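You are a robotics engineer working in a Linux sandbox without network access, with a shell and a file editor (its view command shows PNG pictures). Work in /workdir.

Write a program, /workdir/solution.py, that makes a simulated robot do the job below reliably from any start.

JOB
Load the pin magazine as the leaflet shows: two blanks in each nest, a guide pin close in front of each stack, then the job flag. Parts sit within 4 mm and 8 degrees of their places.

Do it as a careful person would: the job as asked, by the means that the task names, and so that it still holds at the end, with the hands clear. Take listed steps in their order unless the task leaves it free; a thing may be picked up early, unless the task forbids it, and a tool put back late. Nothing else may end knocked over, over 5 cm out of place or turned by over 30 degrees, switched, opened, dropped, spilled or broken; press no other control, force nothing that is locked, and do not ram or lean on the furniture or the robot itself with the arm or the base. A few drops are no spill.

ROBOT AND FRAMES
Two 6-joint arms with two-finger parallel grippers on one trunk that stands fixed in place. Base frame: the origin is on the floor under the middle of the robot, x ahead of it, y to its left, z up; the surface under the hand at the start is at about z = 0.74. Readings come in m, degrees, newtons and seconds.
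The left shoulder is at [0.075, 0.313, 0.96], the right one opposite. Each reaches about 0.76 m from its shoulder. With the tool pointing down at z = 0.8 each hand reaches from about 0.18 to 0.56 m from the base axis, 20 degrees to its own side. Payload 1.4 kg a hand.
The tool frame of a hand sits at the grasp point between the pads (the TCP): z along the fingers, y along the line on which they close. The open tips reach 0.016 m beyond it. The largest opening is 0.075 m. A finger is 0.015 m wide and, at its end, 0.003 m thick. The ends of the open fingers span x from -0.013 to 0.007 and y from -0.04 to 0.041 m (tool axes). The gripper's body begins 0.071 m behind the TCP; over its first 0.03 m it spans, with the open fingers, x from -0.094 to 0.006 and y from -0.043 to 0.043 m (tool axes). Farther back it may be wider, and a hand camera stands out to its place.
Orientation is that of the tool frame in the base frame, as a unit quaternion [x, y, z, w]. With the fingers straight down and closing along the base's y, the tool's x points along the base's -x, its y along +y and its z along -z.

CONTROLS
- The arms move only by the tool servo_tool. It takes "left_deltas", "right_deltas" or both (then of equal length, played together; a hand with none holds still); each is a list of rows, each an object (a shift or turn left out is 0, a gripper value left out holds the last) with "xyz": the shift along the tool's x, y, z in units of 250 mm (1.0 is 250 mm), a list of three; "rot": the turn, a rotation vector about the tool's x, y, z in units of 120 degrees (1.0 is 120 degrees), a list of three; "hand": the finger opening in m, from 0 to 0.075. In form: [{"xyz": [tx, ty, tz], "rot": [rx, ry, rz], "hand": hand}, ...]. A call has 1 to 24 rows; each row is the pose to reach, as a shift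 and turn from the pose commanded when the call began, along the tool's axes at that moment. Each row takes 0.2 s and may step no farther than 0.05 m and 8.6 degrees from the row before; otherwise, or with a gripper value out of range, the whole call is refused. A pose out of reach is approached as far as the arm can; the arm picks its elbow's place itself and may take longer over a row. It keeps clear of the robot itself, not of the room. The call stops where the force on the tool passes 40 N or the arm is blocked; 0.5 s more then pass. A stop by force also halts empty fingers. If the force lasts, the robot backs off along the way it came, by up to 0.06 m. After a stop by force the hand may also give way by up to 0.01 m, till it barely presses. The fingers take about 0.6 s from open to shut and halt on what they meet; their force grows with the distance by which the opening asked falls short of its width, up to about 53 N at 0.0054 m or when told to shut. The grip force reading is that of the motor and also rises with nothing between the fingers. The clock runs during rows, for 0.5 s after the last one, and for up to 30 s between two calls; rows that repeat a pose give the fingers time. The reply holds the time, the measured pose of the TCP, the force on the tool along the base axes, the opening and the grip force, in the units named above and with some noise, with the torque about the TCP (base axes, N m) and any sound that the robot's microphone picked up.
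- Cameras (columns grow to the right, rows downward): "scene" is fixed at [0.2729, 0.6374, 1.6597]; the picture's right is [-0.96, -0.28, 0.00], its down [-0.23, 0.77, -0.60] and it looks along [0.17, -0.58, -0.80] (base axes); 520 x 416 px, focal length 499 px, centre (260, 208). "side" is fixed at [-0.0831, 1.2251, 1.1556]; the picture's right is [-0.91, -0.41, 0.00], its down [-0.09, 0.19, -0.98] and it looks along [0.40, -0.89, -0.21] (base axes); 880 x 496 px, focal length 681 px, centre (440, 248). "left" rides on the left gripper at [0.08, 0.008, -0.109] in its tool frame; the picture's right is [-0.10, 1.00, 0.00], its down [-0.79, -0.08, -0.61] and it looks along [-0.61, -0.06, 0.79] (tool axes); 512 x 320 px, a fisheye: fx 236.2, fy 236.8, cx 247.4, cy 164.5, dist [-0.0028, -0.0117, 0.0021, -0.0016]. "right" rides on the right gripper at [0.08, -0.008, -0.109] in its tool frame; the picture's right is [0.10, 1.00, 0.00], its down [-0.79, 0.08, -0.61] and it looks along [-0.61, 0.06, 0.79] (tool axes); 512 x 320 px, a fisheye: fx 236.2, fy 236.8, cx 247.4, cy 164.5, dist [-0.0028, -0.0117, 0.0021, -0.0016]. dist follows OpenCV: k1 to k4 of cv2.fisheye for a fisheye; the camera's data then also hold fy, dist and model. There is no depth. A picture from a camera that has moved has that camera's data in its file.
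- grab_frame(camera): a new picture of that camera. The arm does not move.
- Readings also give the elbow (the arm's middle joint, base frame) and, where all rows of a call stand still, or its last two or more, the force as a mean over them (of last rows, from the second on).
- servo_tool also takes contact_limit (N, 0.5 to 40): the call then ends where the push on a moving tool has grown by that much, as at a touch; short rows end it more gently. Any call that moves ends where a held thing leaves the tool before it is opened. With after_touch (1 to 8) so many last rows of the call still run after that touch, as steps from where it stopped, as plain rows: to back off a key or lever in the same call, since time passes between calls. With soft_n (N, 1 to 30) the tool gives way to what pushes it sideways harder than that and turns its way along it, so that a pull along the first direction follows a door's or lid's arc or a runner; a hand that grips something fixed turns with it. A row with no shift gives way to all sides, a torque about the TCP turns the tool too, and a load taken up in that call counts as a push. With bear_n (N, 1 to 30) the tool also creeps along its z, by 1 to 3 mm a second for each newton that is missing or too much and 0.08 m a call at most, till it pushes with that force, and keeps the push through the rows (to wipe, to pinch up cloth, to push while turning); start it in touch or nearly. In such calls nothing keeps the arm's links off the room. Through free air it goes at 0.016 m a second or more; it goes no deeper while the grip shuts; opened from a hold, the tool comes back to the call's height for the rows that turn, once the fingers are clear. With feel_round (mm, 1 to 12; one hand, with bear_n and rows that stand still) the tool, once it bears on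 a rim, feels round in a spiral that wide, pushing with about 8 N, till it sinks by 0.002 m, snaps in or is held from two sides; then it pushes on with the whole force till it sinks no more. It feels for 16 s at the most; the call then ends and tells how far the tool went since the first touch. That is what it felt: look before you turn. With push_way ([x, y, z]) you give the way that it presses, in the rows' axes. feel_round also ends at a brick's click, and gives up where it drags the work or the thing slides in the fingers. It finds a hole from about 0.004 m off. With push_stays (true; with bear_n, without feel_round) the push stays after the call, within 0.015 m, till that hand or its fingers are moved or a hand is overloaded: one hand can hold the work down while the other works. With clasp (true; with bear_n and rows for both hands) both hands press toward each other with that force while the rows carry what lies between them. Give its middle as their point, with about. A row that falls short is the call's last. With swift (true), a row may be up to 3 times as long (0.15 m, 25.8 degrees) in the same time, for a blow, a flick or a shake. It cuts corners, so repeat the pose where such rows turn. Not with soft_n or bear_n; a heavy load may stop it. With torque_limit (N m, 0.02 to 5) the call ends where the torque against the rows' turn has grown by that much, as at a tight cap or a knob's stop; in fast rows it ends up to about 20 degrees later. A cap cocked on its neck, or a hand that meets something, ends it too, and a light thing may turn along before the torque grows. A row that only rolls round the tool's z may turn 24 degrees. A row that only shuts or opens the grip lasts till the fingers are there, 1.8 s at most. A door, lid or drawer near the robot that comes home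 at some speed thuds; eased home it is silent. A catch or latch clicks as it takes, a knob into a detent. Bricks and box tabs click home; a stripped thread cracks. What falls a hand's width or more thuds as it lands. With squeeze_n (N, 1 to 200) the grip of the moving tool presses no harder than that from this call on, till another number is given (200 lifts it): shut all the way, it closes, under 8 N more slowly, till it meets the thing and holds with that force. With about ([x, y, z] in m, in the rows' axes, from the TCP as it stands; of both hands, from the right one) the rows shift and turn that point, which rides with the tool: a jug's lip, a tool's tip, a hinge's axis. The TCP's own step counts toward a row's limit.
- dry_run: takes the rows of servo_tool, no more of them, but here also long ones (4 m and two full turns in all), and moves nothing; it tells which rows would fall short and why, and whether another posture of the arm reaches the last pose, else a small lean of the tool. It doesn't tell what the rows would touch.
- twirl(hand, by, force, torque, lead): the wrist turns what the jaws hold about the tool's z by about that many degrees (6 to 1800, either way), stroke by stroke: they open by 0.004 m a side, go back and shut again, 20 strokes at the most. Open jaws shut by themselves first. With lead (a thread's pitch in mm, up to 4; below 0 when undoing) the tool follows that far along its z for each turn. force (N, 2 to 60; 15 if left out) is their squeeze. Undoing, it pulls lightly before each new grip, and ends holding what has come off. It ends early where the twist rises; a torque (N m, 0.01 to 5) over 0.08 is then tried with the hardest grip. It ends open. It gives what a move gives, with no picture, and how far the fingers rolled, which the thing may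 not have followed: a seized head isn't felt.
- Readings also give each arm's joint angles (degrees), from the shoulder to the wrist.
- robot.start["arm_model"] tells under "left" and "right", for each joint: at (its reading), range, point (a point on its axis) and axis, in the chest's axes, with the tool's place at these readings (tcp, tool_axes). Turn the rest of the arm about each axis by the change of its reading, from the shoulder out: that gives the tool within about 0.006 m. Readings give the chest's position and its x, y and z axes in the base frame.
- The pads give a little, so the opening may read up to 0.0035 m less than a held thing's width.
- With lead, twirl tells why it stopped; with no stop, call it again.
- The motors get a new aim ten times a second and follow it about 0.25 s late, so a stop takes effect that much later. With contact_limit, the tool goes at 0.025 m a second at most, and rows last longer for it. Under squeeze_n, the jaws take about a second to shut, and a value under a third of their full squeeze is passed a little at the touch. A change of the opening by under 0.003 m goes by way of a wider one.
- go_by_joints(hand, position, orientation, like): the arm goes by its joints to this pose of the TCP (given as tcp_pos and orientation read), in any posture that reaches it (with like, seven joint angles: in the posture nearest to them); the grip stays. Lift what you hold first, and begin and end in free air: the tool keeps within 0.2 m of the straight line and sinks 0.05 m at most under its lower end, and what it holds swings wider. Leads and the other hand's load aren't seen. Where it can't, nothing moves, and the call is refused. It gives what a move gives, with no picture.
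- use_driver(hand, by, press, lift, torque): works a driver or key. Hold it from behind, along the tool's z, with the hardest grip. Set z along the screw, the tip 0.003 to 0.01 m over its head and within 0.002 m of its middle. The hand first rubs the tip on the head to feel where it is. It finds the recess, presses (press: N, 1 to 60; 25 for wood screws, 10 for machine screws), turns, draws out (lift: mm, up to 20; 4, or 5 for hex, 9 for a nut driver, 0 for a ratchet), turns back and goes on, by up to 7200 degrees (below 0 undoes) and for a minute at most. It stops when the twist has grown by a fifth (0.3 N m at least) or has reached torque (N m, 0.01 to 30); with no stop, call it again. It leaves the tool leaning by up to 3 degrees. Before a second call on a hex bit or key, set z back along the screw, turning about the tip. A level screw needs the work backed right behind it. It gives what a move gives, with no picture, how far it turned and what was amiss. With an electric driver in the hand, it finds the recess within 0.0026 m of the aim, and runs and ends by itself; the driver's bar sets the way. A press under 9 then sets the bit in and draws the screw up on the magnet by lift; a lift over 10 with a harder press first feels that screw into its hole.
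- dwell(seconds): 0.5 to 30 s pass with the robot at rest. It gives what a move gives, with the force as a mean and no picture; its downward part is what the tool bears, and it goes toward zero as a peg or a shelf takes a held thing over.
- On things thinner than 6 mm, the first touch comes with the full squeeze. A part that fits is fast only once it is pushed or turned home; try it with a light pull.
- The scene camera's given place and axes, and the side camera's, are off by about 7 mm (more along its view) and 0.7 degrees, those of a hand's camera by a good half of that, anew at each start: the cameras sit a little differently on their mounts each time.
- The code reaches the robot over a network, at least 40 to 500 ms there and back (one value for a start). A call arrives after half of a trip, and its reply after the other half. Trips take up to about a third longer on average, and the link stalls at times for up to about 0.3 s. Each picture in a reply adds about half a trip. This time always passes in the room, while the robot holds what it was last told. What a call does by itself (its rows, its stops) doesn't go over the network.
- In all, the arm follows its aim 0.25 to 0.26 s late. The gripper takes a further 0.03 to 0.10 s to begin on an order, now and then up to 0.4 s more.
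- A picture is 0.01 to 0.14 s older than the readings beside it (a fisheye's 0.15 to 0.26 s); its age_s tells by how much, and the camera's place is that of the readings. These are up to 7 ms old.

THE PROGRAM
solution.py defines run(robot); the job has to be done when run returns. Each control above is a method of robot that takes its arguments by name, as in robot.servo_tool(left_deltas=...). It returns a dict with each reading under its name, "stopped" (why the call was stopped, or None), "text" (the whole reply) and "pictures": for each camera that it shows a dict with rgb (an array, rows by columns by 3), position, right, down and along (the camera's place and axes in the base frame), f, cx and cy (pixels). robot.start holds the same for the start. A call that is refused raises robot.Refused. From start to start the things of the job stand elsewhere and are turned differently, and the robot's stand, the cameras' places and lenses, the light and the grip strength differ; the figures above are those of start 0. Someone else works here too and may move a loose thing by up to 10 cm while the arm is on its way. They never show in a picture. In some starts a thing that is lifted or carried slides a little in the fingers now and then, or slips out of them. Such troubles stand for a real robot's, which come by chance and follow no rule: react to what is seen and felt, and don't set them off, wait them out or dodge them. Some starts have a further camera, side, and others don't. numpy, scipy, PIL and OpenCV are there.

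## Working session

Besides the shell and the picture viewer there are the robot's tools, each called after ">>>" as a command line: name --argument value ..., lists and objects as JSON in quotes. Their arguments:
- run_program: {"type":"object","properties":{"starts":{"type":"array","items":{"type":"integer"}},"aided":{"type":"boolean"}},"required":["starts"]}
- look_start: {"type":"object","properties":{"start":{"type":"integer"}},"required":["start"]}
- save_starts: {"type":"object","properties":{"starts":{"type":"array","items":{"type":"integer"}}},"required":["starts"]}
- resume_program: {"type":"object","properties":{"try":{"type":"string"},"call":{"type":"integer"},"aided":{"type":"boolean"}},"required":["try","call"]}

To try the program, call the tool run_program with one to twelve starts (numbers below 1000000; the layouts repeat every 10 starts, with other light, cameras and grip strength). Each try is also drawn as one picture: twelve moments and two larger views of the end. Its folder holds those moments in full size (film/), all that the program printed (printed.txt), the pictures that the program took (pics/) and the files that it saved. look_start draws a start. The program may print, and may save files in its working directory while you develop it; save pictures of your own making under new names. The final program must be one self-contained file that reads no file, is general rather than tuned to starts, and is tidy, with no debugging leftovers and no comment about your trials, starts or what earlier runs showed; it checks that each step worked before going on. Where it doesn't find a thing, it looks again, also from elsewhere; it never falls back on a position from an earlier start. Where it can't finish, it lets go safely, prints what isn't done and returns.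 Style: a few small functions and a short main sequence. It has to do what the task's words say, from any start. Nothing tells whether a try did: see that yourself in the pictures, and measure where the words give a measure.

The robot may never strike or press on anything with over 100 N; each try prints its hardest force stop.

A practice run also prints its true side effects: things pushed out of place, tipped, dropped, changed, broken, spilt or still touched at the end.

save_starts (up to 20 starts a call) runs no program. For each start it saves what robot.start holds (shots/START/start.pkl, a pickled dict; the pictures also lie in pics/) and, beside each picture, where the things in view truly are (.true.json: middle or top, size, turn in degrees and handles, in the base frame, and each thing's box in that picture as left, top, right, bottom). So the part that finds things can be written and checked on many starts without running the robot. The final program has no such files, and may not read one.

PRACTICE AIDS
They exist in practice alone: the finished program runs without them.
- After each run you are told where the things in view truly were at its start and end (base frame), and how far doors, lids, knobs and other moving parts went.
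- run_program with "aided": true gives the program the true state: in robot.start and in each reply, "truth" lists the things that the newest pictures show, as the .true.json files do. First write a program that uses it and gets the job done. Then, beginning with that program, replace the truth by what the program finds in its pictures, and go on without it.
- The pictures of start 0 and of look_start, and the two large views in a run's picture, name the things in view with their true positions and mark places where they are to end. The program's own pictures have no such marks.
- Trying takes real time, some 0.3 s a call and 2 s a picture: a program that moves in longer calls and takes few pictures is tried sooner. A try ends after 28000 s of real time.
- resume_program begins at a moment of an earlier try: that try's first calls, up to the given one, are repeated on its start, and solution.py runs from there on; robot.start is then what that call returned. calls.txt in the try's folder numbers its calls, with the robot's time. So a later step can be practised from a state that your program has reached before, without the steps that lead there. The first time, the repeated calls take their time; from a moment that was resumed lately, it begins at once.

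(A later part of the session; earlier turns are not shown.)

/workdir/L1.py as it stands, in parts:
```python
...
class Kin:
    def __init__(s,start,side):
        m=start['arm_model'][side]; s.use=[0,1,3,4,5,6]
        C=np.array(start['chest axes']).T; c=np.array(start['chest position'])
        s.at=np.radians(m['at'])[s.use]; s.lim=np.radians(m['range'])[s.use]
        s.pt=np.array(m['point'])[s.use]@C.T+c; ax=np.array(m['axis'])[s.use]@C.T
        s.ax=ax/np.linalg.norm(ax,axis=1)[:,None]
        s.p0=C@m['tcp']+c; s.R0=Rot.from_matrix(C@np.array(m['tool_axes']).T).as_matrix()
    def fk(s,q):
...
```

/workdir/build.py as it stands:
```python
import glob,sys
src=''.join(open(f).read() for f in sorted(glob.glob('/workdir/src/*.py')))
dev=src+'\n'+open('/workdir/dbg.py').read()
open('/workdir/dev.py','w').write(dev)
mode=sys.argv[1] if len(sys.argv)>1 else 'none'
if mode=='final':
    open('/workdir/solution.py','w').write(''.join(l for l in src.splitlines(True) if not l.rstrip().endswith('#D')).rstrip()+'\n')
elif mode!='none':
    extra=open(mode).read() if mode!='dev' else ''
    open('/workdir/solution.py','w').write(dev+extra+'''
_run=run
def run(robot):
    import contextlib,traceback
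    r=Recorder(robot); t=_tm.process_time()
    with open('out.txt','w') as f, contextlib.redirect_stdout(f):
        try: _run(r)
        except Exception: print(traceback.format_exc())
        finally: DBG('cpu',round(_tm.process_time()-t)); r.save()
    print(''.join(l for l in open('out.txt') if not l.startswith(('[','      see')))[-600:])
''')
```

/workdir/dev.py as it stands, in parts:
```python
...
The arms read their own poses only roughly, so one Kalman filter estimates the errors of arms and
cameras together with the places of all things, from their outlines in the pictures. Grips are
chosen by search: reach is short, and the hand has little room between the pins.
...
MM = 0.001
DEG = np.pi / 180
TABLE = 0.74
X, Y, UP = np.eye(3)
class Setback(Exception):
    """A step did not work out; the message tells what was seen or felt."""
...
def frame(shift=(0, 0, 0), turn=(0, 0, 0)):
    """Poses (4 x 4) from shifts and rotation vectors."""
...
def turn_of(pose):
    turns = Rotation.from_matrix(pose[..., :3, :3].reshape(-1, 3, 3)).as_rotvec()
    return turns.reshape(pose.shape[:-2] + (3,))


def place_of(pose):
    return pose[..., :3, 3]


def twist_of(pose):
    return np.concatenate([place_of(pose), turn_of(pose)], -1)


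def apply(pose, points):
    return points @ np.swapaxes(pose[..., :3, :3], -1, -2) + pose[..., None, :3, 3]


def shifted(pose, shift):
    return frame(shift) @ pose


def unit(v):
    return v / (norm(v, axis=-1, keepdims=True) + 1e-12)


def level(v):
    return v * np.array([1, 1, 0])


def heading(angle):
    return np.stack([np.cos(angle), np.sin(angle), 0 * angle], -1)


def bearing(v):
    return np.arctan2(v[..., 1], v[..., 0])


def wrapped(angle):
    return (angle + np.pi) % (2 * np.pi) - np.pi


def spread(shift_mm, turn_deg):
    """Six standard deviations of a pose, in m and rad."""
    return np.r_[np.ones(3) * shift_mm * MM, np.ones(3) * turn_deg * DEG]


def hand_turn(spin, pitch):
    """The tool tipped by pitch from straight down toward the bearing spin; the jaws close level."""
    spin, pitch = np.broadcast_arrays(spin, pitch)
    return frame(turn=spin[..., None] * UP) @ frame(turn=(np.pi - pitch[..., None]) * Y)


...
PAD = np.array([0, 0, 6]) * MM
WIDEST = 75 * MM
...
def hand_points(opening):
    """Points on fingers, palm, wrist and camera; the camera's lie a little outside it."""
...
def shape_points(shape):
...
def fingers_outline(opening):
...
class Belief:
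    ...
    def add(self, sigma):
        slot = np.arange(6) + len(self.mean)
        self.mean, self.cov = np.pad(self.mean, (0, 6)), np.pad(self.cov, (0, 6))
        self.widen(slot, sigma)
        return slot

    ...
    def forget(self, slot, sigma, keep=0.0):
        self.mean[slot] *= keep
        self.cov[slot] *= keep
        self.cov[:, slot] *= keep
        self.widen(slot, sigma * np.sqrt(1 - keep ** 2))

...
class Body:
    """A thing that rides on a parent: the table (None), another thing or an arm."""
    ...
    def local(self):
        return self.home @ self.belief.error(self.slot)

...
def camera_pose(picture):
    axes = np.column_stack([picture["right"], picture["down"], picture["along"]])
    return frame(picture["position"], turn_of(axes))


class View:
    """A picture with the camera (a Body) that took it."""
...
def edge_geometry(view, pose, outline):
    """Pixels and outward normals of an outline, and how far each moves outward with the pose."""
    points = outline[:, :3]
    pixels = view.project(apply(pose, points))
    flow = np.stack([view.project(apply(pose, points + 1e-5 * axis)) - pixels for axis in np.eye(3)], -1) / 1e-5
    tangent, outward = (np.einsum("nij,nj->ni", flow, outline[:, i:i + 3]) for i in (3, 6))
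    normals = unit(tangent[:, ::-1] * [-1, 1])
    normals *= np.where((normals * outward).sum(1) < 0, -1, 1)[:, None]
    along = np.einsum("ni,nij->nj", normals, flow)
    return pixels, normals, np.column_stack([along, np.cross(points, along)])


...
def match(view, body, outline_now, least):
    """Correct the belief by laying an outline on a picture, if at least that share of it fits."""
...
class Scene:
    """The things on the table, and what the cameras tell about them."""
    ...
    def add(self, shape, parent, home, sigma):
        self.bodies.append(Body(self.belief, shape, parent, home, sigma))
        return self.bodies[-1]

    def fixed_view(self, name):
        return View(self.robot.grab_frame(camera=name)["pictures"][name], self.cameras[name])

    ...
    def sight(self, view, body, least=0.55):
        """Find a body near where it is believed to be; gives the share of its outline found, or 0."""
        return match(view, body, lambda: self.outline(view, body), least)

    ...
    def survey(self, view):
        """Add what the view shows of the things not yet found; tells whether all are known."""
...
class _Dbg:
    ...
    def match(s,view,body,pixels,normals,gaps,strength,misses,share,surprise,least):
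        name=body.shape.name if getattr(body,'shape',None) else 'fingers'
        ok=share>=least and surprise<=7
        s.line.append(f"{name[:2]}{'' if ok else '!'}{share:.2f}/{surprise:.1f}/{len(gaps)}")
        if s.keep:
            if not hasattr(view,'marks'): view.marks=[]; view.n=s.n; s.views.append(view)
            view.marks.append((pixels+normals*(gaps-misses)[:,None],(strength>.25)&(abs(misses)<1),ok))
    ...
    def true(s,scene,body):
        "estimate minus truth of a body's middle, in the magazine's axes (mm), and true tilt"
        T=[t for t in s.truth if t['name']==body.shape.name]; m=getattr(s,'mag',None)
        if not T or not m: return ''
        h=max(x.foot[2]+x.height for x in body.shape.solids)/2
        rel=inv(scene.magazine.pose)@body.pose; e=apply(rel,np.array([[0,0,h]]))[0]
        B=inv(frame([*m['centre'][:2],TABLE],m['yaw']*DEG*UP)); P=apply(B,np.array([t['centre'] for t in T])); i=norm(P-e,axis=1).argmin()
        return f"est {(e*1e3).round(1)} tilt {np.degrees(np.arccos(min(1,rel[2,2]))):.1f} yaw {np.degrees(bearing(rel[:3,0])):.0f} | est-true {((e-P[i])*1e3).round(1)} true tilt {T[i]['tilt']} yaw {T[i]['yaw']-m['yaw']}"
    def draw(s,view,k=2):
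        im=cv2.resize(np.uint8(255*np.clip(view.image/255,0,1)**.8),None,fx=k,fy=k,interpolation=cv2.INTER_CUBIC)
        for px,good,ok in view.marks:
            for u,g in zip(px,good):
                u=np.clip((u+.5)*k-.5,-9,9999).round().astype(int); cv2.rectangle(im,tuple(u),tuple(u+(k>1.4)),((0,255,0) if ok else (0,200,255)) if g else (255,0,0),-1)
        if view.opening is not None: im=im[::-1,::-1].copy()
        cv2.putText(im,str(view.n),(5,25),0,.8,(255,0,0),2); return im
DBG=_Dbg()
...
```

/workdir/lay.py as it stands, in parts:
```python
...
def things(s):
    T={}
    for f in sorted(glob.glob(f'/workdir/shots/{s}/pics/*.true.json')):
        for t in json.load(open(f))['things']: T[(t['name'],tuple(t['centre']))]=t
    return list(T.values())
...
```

View /workdir/v/a.png

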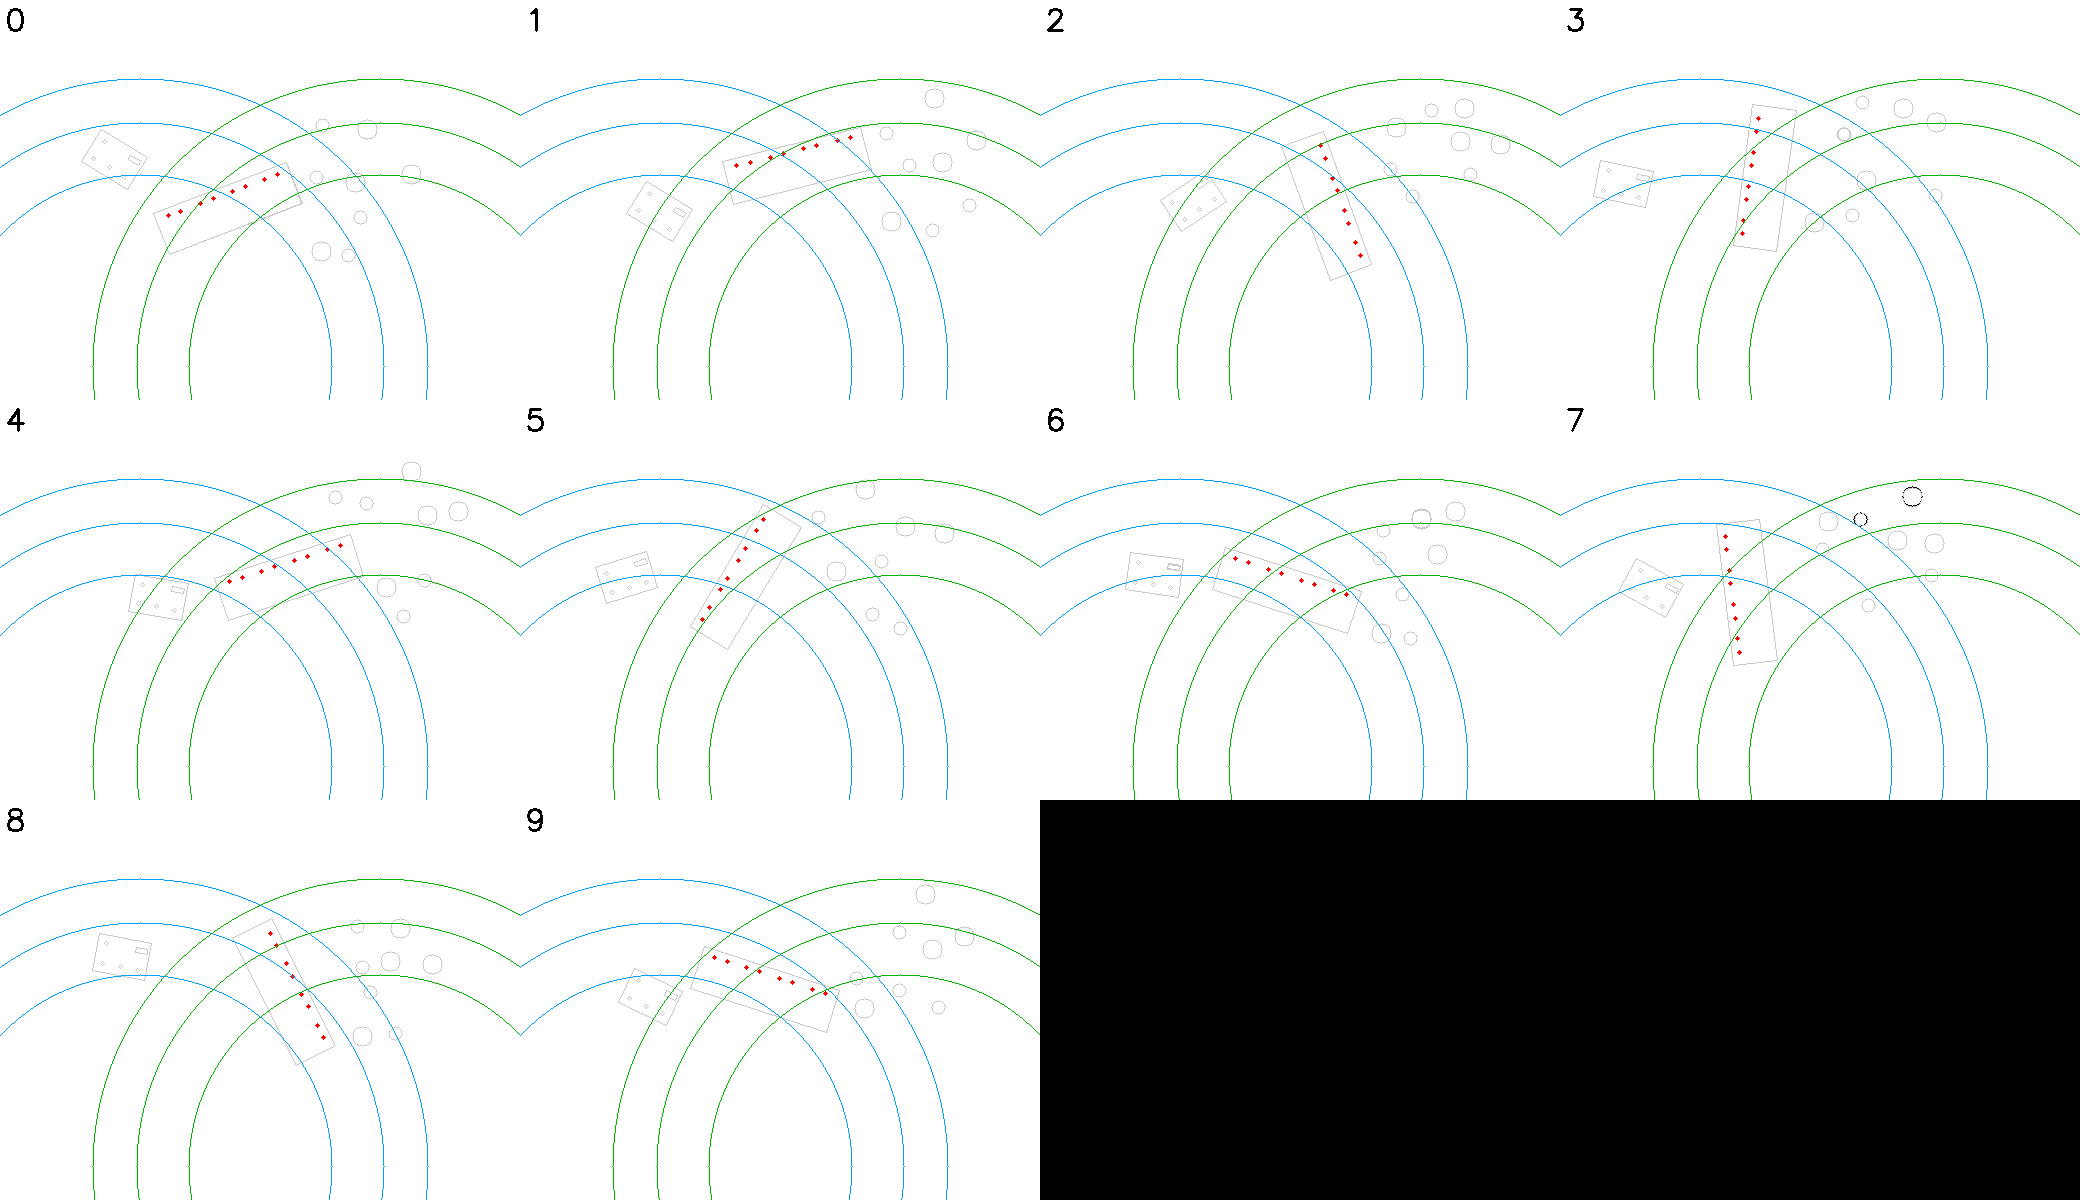

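```bash
cd /workdir && cat > src/3_arm.py <<'E'

# ---------------------------------------------------------------- arms

JOINTS = [0, 1, 3, 4, 5, 6]
FRICTION = np.array([0.28, 0.7, 0.35, 0.35, 0.33, 0.38]) * DEG
SLACK = np.array([0.1, 0.15, 0.15, 0.25, 0.25, 0.25]) * DEG
BACKLASH, STEP_NOISE = 0.14 * DEG, 0.08 * DEG
JOINT_CHOICES = np.array(list(product((0, 1), repeat=6)))
SAFE_HEIGHT, SAFE_RADIUS = TABLE + 0.125, 0.57


def pose_gap(goal, pose):
    """Shift and turn from a pose to the goal, along the base axes."""
    turn = goal[..., :3, :3] @ np.swapaxes(pose[..., :3, :3], -1, -2)
    return np.concatenate([place_of(goal) - place_of(pose), turn_of(turn)], -1)


def steps_between(start, end, stride):
    """Evenly spaced poses after start and up to end, none more than one servo row apart."""
    shift, turn = twist_of(inv(start) @ end).reshape(2, 3)
    count = 1 + int(max(norm(shift) / stride, norm(turn) / (8 * DEG)))
    shares = np.arange(1, count + 1)[:, None] / count
    return start @ frame(shares * shift, shares * turn)


class Linkage:
    """The kinematics of one arm."""

    def __init__(self, start, side):
        model = {key: np.array(value, float) for key, value in start["arm_model"][side].items()}
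        chest = frame(start["chest position"], turn_of(np.array(start["chest axes"]).T))
        self.tool = chest @ frame(model["tcp"], turn_of(model["tool_axes"].T))
        self.points, self.axes = apply(chest, model["point"][JOINTS]), unit(model["axis"][JOINTS]) @ chest[:3, :3].T
        self.zero, self.base = model["at"][JOINTS] * DEG, level(self.points[0])
        self.low = (model["range"][JOINTS, 0] + [5, 5, 18, 4, 5, 5]) * DEG
        self.high = (model["range"][JOINTS, 1] - [5, 5, 15, 4, 5, 5]) * DEG
        self.screws = np.zeros((6, 4, 4))
        self.screws[:, :3, :3] = np.cross(np.eye(3), self.axes[:, None])
        self.screws[:, :3, 3] = np.cross(self.points, self.axes)

    def links(self, angles):
        turn = (angles - self.zero)[..., None, None]
        links = np.eye(4) + np.sin(turn) * self.screws + (1 - np.cos(turn)) * (self.screws @ self.screws)
        for i in range(1, 6):
            links[..., i, :, :] = links[..., i - 1, :, :] @ links[..., i, :, :]
        return links

    def forward(self, angles):
        return self.links(angles)[..., 5, :, :] @ self.tool

    def jacobian(self, angles):
        links = self.links(angles)
        axes = (links[..., :3, :3] @ self.axes[..., None])[..., 0]
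        levers = place_of(links[..., 5:, :, :] @ self.tool) - apply(links, self.points[:, None])[..., 0, :]
        return np.swapaxes(np.concatenate([np.cross(axes, levers), axes], -1), -1, -2)

    def facing(self, goals):
        """A relaxed posture turned toward each goal."""
        swing = wrapped(bearing(place_of(goals) - self.base) - bearing(self.points[3] - self.base))
        relaxed = np.r_[self.zero[0], np.array([30, 90, 45, 90, 0]) * DEG]
        return relaxed + np.multiply.outer(swing * self.axes[0, 2], np.eye(6)[0])

    def inverse(self, goals, angles, error):
        """Readings that bring the tool nearest to the goals, place before turn, if the joints are off by error."""
        for lever in np.r_[np.geomspace(0.3, 0.05, 10), [0.05] * 4]:
            weights = np.repeat([1, lever], 3)[:, None]
            gap = weights * pose_gap(goals, self.forward(angles + error))[..., None]
            slopes = np.swapaxes(weights * self.jacobian(angles + error), -1, -2)
            damping = (1e-6 + 0.2 * (gap ** 2).sum(-2, keepdims=True)) * np.eye(6)
            for _ in range(2):
                step = np.linalg.solve(slopes @ np.swapaxes(slopes, -1, -2) + damping, slopes @ gap)[..., 0]
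                slopes = slopes * np.where(step > 0, angles < self.high, angles > self.low)[..., None]
            angles = np.clip(angles + step, self.low, self.high)
        return angles


class Arm:
    """One arm with its camera. Its pose is where the tool is believed to be, not where it is read."""

    def __init__(self, scene, side):
        self.scene, self.side, self.robot, self.belief = scene, side, scene.robot, scene.belief
        self.linkage = Linkage(self.robot.start, side)
        self.offset = self.belief.add(np.array([1, 1.2, 1.2, 2.2, 2.5, 2.8]) * DEG)
        self.sag = self.belief.add(np.array([0, 1, 1, 2, 2, 0]) * DEG)
        self.slack = self.belief.add(SLACK)
        self.slots = np.r_[self.offset, self.sag, self.slack]
        self.angles, self.lash, self.droop = self.linkage.zero, 0.0, np.zeros(6)
        self.read(self.robot.start)
        self.aim = self.linkage.forward(self.angles)
        mount = inv(self.aim) @ camera_pose(self.robot.start["pictures"][side])
        self.camera = Body(self.belief, None, self, mount, spread((3.6, 2.8, 4), 0.4))

    def read(self, reply):
        angles = np.array(reply[f"{self.side}_joint angles"])[JOINTS] * DEG
        slopes = self.linkage.jacobian(angles)[:3]
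        gap = reply[f"{self.side}_tcp_pos"] - place_of(self.linkage.forward(angles))
        angles += slopes.T @ np.linalg.solve(slopes @ slopes.T + 0.003 * np.eye(3), gap)
        change = angles - self.angles
        self.belief.forget(self.slack, SLACK, np.exp(-0.01 - norm(change) / (25 * DEG)))
        self.lash = np.clip(self.lash - change[0], -BACKLASH, BACKLASH)
        self.angles, self.levers, self.opening = angles, slopes[2], reply[f"{self.side}_opening"]
        self.force = np.array(reply[f"{self.side}_ft_force"])  #D

    @property
    def error(self):
        mean = self.belief.mean
        return mean[self.offset] + mean[self.sag] * self.levers + mean[self.slack] + self.lash * np.eye(6)[0]

    @property
    def pose(self):
        return self.poses_at(self.angles)

    @property
    def held(self):
        return next((body for body in self.scene.bodies if body.parent is self), None)

    def poses_at(self, angles):
        return self.linkage.forward(angles + self.error)

    def solve(self, goals, near=None):
        return self.linkage.inverse(goals, self.linkage.facing(goals) if near is None else near, self.error)

    def view(self):
        return View(self.robot.grab_frame(camera=self.side)["pictures"][self.side], self.camera, self.opening)

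    def send(self, aims, **hand):
        for first in range(0, len(aims), 24):
            chunk = np.array(aims[first:first + 24])
            rows = [{"xyz": (step[:3] / 0.25).tolist(), "rot": (step[3:] / (120 * DEG)).tolist(), **hand}
                    for step in twist_of(inv(self.aim) @ chunk)]
            reply = self.robot.servo_tool(**{f"{self.side}_deltas": rows})
            self.read(reply)
            self.aim = chunk[-1]
            if reply["stopped"] or "out of reach" in reply["text"]:
                self.aim = self.linkage.forward(self.angles)
                raise Setback(f"the {self.side} arm stopped: {reply['stopped'] or 'out of reach'}")

    def grip(self, opening):
        self.send([self.aim] * 3, hand=float(np.clip(opening, 0, WIDEST)))

    def follow(self, path):
        """Pass through rows of joint readings, leading each joint by its friction and droop."""
        ways = np.tanh(np.diff(np.vstack([self.angles, path]), axis=0) / (0.05 * DEG))
        aims = [self.aim]
        for aim in self.linkage.forward(path + self.droop + FRICTION * ways):
            aims += list(steps_between(aims[-1], aim, 0.048))
        self.send(aims[1:] + aims[-1:] * 2)
        self.droop = np.clip(self.droop + 0.6 * (path[-1] - self.angles), -2.5 * DEG, 2.5 * DEG)

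    def line(self, goal, stride=0.02):
        path = [self.angles]
        for pose in steps_between(self.pose, goal, stride):
            path.append(self.solve(pose, path[-1]))
        self.follow(np.array(path[1:]))

    def settle(self, goal, tolerance, point=PAD, tries=8):
        """Creep until a point of the tool is where the goal has it, moving as few joints as will do."""
        weights = np.array([1, 1, 0.6, 0.04, 0.04, 0.02])
        for _ in range(tries):
            gap = weights * pose_gap(goal @ frame(point), self.pose @ frame(point))
            DBG.line.append(f"({norm(gap) * 1e3:.1f})")  #D
            if norm(gap[:3]) < tolerance and norm(gap[3:]) < max(tolerance, MM):
                return True
            slopes = self.linkage.jacobian(self.angles + self.error)
            slopes[:3] += np.cross(slopes[3:].T, self.pose[:3, :3] @ point).T
            choices = weights[:, None] * slopes * JOINT_CHOICES[1:, None]
            steps = np.linalg.pinv(choices) @ gap
            left = gap - np.einsum("nij,nj->ni", choices, steps)
            cost = (left ** 2).sum(1) + STEP_NOISE ** 2 * (choices ** 2).sum((1, 2)) + 1e-4 * (steps ** 2).sum(1)
            self.follow(np.clip(self.angles + steps[cost.argmin()], self.linkage.low, self.linkage.high)[None])
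        return False

    def raised(self, poses):
        """The poses lifted till the hand and its load are above all things."""
        points = hand_points(self.opening)
        if self.held:
            points = np.vstack([points, apply(self.held.local, shape_points(self.held.shape))])
        return shifted(poses, np.maximum(SAFE_HEIGHT - apply(poses, points)[..., 2:].min(-2), 0) * UP)

    def cross_to(self, goal):
        """Rise, and swing to a pose straight above the goal with the hand drawn in."""
        above = self.raised(self.pose)
        if above[2, 3] > self.pose[2, 3] + 5 * MM:
            self.line(above)
        end = self.solve(self.raised(goal), self.solve(goal))
        path = np.linspace(self.angles, end, 3 + int(abs(end - self.angles).max() / (5 * DEG)))
        poses = self.raised(self.poses_at(path))
        out = level(place_of(poses)) - self.linkage.base
        swung = np.minimum(abs(bearing(out) - bearing(out[0])), abs(bearing(out) - bearing(out[-1])))
        inward = np.clip(norm(out, axis=1) - SAFE_RADIUS, 0, swung)
        self.follow(self.solve(shifted(poses, -inward[:, None] * unit(out)), path)[1:])

    def park(self):
        out = np.sign(self.linkage.base[1]) * 80 * DEG
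        goal = shifted(hand_turn(out, 15 * DEG), self.linkage.base + 0.27 * heading(out) + 0.98 * UP)
        if norm(place_of(goal) - place_of(self.pose)) > 0.06:
            self.cross_to(goal)

    def face(self, point, distance, pitch, swing=0.0):
        """Bring the camera to look at a point from above the things."""
        turn = hand_turn(bearing(point - self.linkage.base) + swing, pitch)
        sighted = place_of(self.camera.local) + distance * unit(np.array([-0.35, 0, 0.94]))
        self.cross_to(shifted(turn, point - turn[:3, :3] @ sighted))

    def sight_fingers(self, view):
        return match(view, self, lambda: fingers_outline(self.opening), 0.6)

E
cat > th.py <<'E'
from dev import *
import pickle,json,sys,time
class R:
    def grab_frame(s,camera): return s.cur
DBG.keep=True
for s in eval(sys.argv[1]):
    r=R(); r.cur=r.start=pickle.load(open(f'runs/005_start{s}/start.pkl','rb')); sc=Scene(r); t0=time.time()
    DBG.truth=r.start['truth']; DBG.mag=[t for t in DBG.truth if 'maga' in t['name']][0]
    DBG('survey',sc.survey(sc.fixed_view('scene')),len(sc.bodies)); DBG.views=[]
    A={k:Arm(sc,k) for k in('left','right')}
    for i,(side,g,last) in enumerate(pickle.load(open(f'runs/005_start{s}/log.pkl','rb'))):
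        if i%22>=int(sys.argv[2]): continue
        DBG.n=i; a=A[side]; a.read(last); r.cur=g; t0=time.time(); v=a.view()
        if i%22==0: a.sight_fingers(v)
        p=inv(sc.magazine.pose)@a.pose
        sc.sight(v,sc.magazine,.6); d=pose_gap(inv(sc.magazine.pose)@a.pose,p)
        for b in sc.bodies[1:]: sc.sight(v,b,.6)
        DBG(side,d[:3]*1e3,d[3:]/DEG,'mount',a.camera.local[:3,3]*1e3,round(time.time()-t0,2))
    for b in sc.bodies[1:]: print(b.shape.name,DBG.true(sc,b))
ims=[DBG.draw(v,1.25) for v in DBG.views[:9]]; ims+=[ims[0]*0]*(9-len(ims))
cv2.imwrite('v/a.png',np.vstack([np.hstack(ims[i:i+3]) for i in(0,3,6)])[:,:,::-1])
E
export OMP_NUM_THREADS=1 OPENBLAS_NUM_THREADS=1; python build.py && python th.py '[6]' 7
```

```text
      see ma!0.44/1.8/436 ma0.84/1.0/433 ma!0.33/3.0/431 ma!0.23/2.6/423 ma0.84/1.0/433 ra0.94/0.5/78 ra0.94/0.5/78 sm0.87/0.5/45 sm0.89/0.5/45 sm0.87/0.5/45 sm0.87/0.5/45 la0.91/0.4/58 la0.91/0.5/58 sm0.87/0.5/45 sm0.87/0.5/45 la0.95/0.4/58 la0.95/0.4/58 la0.95/0.5/58 la0.95/0.5/58 la0.93/0.6/55 la0.93/0.5/55 sm0.93/0.3/42 sm0.93/0.3/42
[0] survey True 15
      see fi0.94/1.8/104 ma0.94/3.6/502 sm0.85/1.2/20 sm0.92/1.0/38 la0.96/0.6/50 sm0.91/0.8/45 la0.94/0.3/53 la1.00/0.3/48
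[0] left [-2.  16.  -1.9] [0.4 0.6 2.1] mount [  76.4    7.5 -103.7] 0.5
      see ma0.93/3.4/519 ra0.98/1.9/64 gu0.90/0.6/31 gu0.97/0.5/33 gu0.97/0.4/35 gu0.81/0.5/21 jo!0.53/0.7/30 sm0.79/1.2/34 sm0.91/1.0/45 la0.91/0.7/56 la0.89/0.7/27
[1] left [3.1 0.6 1.9] [-0.4  0.2 -0.1] mount [  77.3    7.1 -103.5] 0.39
      see ma0.94/2.3/250 ra0.98/1.0/64 gu0.94/0.7/31 gu0.97/0.5/33 gu0.97/0.7/35 gu0.77/0.7/31 jo0.69/0.8/29 sm0.95/0.9/40 la0.80/0.4/10
[2] left [ 1.4 -0.5 -1.5] [-0.3 -0.3 -0. ] mount [  77.4    7.  -103.4] 0.31
      see ma0.96/2.7/491 ra1.00/1.1/51 gu0.80/0.3/10 gu0.89/0.5/27 gu0.97/0.2/31 gu0.88/0.6/25 jo0.74/0.7/27 sm0.87/0.8/38 sm0.93/0.9/42 la0.93/0.6/58 sm0.91/0.8/44 la0.92/1.5/60 la0.97/0.9/58 la0.94/0.4/54 sm0.91/1.2/44
[3] left [-1.5  3.2  0.8] [0.4 0.1 0.1] mount [  77.3    6.7 -103.6] 0.49
      see ma0.95/2.1/483 ra1.00/1.1/61 gu0.86/0.4/29 gu0.97/0.6/31 gu0.90/0.5/31 gu0.85/0.6/26 jo0.85/0.8/27 sm0.92/0.7/39 sm0.91/0.9/44 la0.95/0.7/58 sm0.91/0.6/44 la1.00/0.8/42 la0.90/0.4/58 la0.98/0.4/53 sm0.93/0.5/27
[4] left [-0.8  0.2 -1. ] [-0.1  0.2 -0. ] mount [  77.3    6.6 -103.6] 0.49
      see ma0.92/2.4/561 ra1.00/0.9/19 jo0.69/0.9/32 sm0.87/0.9/39 sm0.84/0.7/45 la1.00/0.7/58 sm0.93/0.8/45 la0.93/1.0/58 la0.96/0.3/46 la0.98/0.2/47 sm0.94/0.6/34
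[5] left [1.6 0.6 1. ] [ 0.1 -0.4  0.2] mount [  77.3    7.  -103.6] 0.39
      see ma0.94/1.5/415 ra1.00/1.1/65 gu0.97/0.4/31 gu1.00/0.4/31 gu1.00/0.3/33 gu0.88/0.7/25 jo0.81/0.7/26 sm0.75/0.6/36 sm0.91/0.5/45 la0.84/0.4/19 la0.90/0.4/58 la0.96/0.2/50
[6] left [ 0.  -0.5 -0.9] [-0.2  0.1 -0.1] mount [  77.4    7.  -103.5] 0.48
      see fi0.97/0.7/104 ma0.96/4.7/461 ra0.95/0.8/63 gu1.00/0.1/18 gu0.84/0.7/31 gu0.74/0.4/31 gu0.81/0.4/31 jo0.89/0.6/28 sm0.83/1.5/29 sm0.80/0.6/15 la0.90/1.0/58 sm0.83/1.1/54 la0.78/1.8/93 la0.94/0.5/18 la0.89/0.6/35 sm0.78/2.2/68
[22] right [ -0.5  10.  -12.2] [ 1.6 -5.1  3.5] mount [  80.1   -9.7 -111. ] 0.7
      see ma0.82/4.6/332 ra1.00/0.3/17
[23] right [ 1.6  2.9 13.4] [ 0.4  0.2 -0.1] mount [  80.3  -10.1 -110.3] 0.12
      see ma0.88/2.6/355 sm0.84/1.4/51 sm0.92/1.0/36 la1.00/1.1/11 la0.98/1.0/43
[24] right [ 2.5 -0.5 -2.8] [-0.3 -0.5  0.3] mount [  80.7  -10.2 -110.2] 0.19
      see ma0.82/2.0/311
[25] right [1.1 1.  3.1] [ 0.1 -0.  -0. ] mount [  80.7  -10.3 -110.1] 0.1
      see ma0.93/1.3/249 sm0.89/0.7/45 sm0.95/0.7/37 la0.96/1.0/57 sm0.98/0.8/53 la0.90/1.9/83 la0.98/0.7/58 la0.98/0.9/58 sm1.00/0.7/25
[26] right [0.1 1.  0.6] [ 0.2 -0.  -0.1] mount [  80.7  -10.4 -110.4] 0.32
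      see ma0.86/2.6/345 ra0.97/1.5/61 gu0.95/0.7/19 gu!0.47/0.3/19 gu0.84/0.4/31 gu0.97/0.4/31 jo0.89/0.6/27
[27] right [ 2.6 -0.3 -1.9] [-0.2 -0.5  0.1] mount [  81.   -10.2 -110.4] 0.26
      see ma0.95/1.6/427 ra1.00/0.8/50 gu0.91/0.3/22 gu0.90/0.6/31 gu0.91/0.3/23 jo0.85/0.5/27 la0.85/0.5/34 sm0.93/1.2/46 la0.97/1.6/74 sm0.92/0.8/51
[28] right [0.1 1.3 0.3] [ 0.2 -0.  -0.2] mount [  81.1   -9.9 -110.5] 0.34
rack 
guide pin est [-365.4  -95.8   52. ] tilt 0.1 yaw 9 | est-true [ 1.9  0.4 -0. ] true tilt 0 yaw 10.0
guide pin est [-321.   -88.6   52. ] tilt 0.1 yaw 9 | est-true [ 1.6 -0.6 -0. ] true tilt 0 yaw 10.0
guide pin est [-276.8  -81.2   52. ] tilt 0.1 yaw 9 | est-true [ 1.7 -0.1 -0. ] true tilt 0 yaw 10.0
guide pin est [-373.7  -46.7   52. ] tilt 0.1 yaw 9 | est-true [ 1.4 -0.5 -0. ] true tilt 0 yaw 10.0
job flag est [-284.7  -32.1   41. ] tilt 0.3 yaw 5 | est-true [ 1.8 -1.1 -0. ] true tilt 0 yaw 10.0
small blank est [194.6 146.8  16. ] tilt 0.0 yaw 108 | est-true [-0.1 -1.6 -0. ] true tilt 0 yaw 31.0
small blank est [183.9 215.2  16. ] tilt 0.0 yaw 108 | est-true [ 0.1 -2.3 -0. ] true tilt 0 yaw 52.0
large blank est [329.7 200.4  16. ] tilt 0.0 yaw 108 | est-true [-0.1 -1.4 -0. ] true tilt 0 yaw 121.0
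small blank est [277.   79.8  16. ] tilt 0.0 yaw 108 | est-true [-0.3 -1.9 -0. ] true tilt 0 yaw 45.0
large blank est [256.6 -28.8  16. ] tilt 0.0 yaw 108 | est-true [-0.7 -1.  -0. ] true tilt 0 yaw 28.0
large blank est [265.7 272.9  16. ] tilt 0.0 yaw 108 | est-true [ 0.5 -1.5 -0. ] true tilt 0 yaw 135.0
large blank est [340.6 316.2  16. ] tilt 0.0 yaw 108 | est-true [ 0.4 -2.5 -0. ] true tilt 0 yaw 23.0
small blank est [331.1 -20.6  16. ] tilt 0.0 yaw 108 | est-true [-0.9 -2.2 -0. ] true tilt 0 yaw 185.0
```

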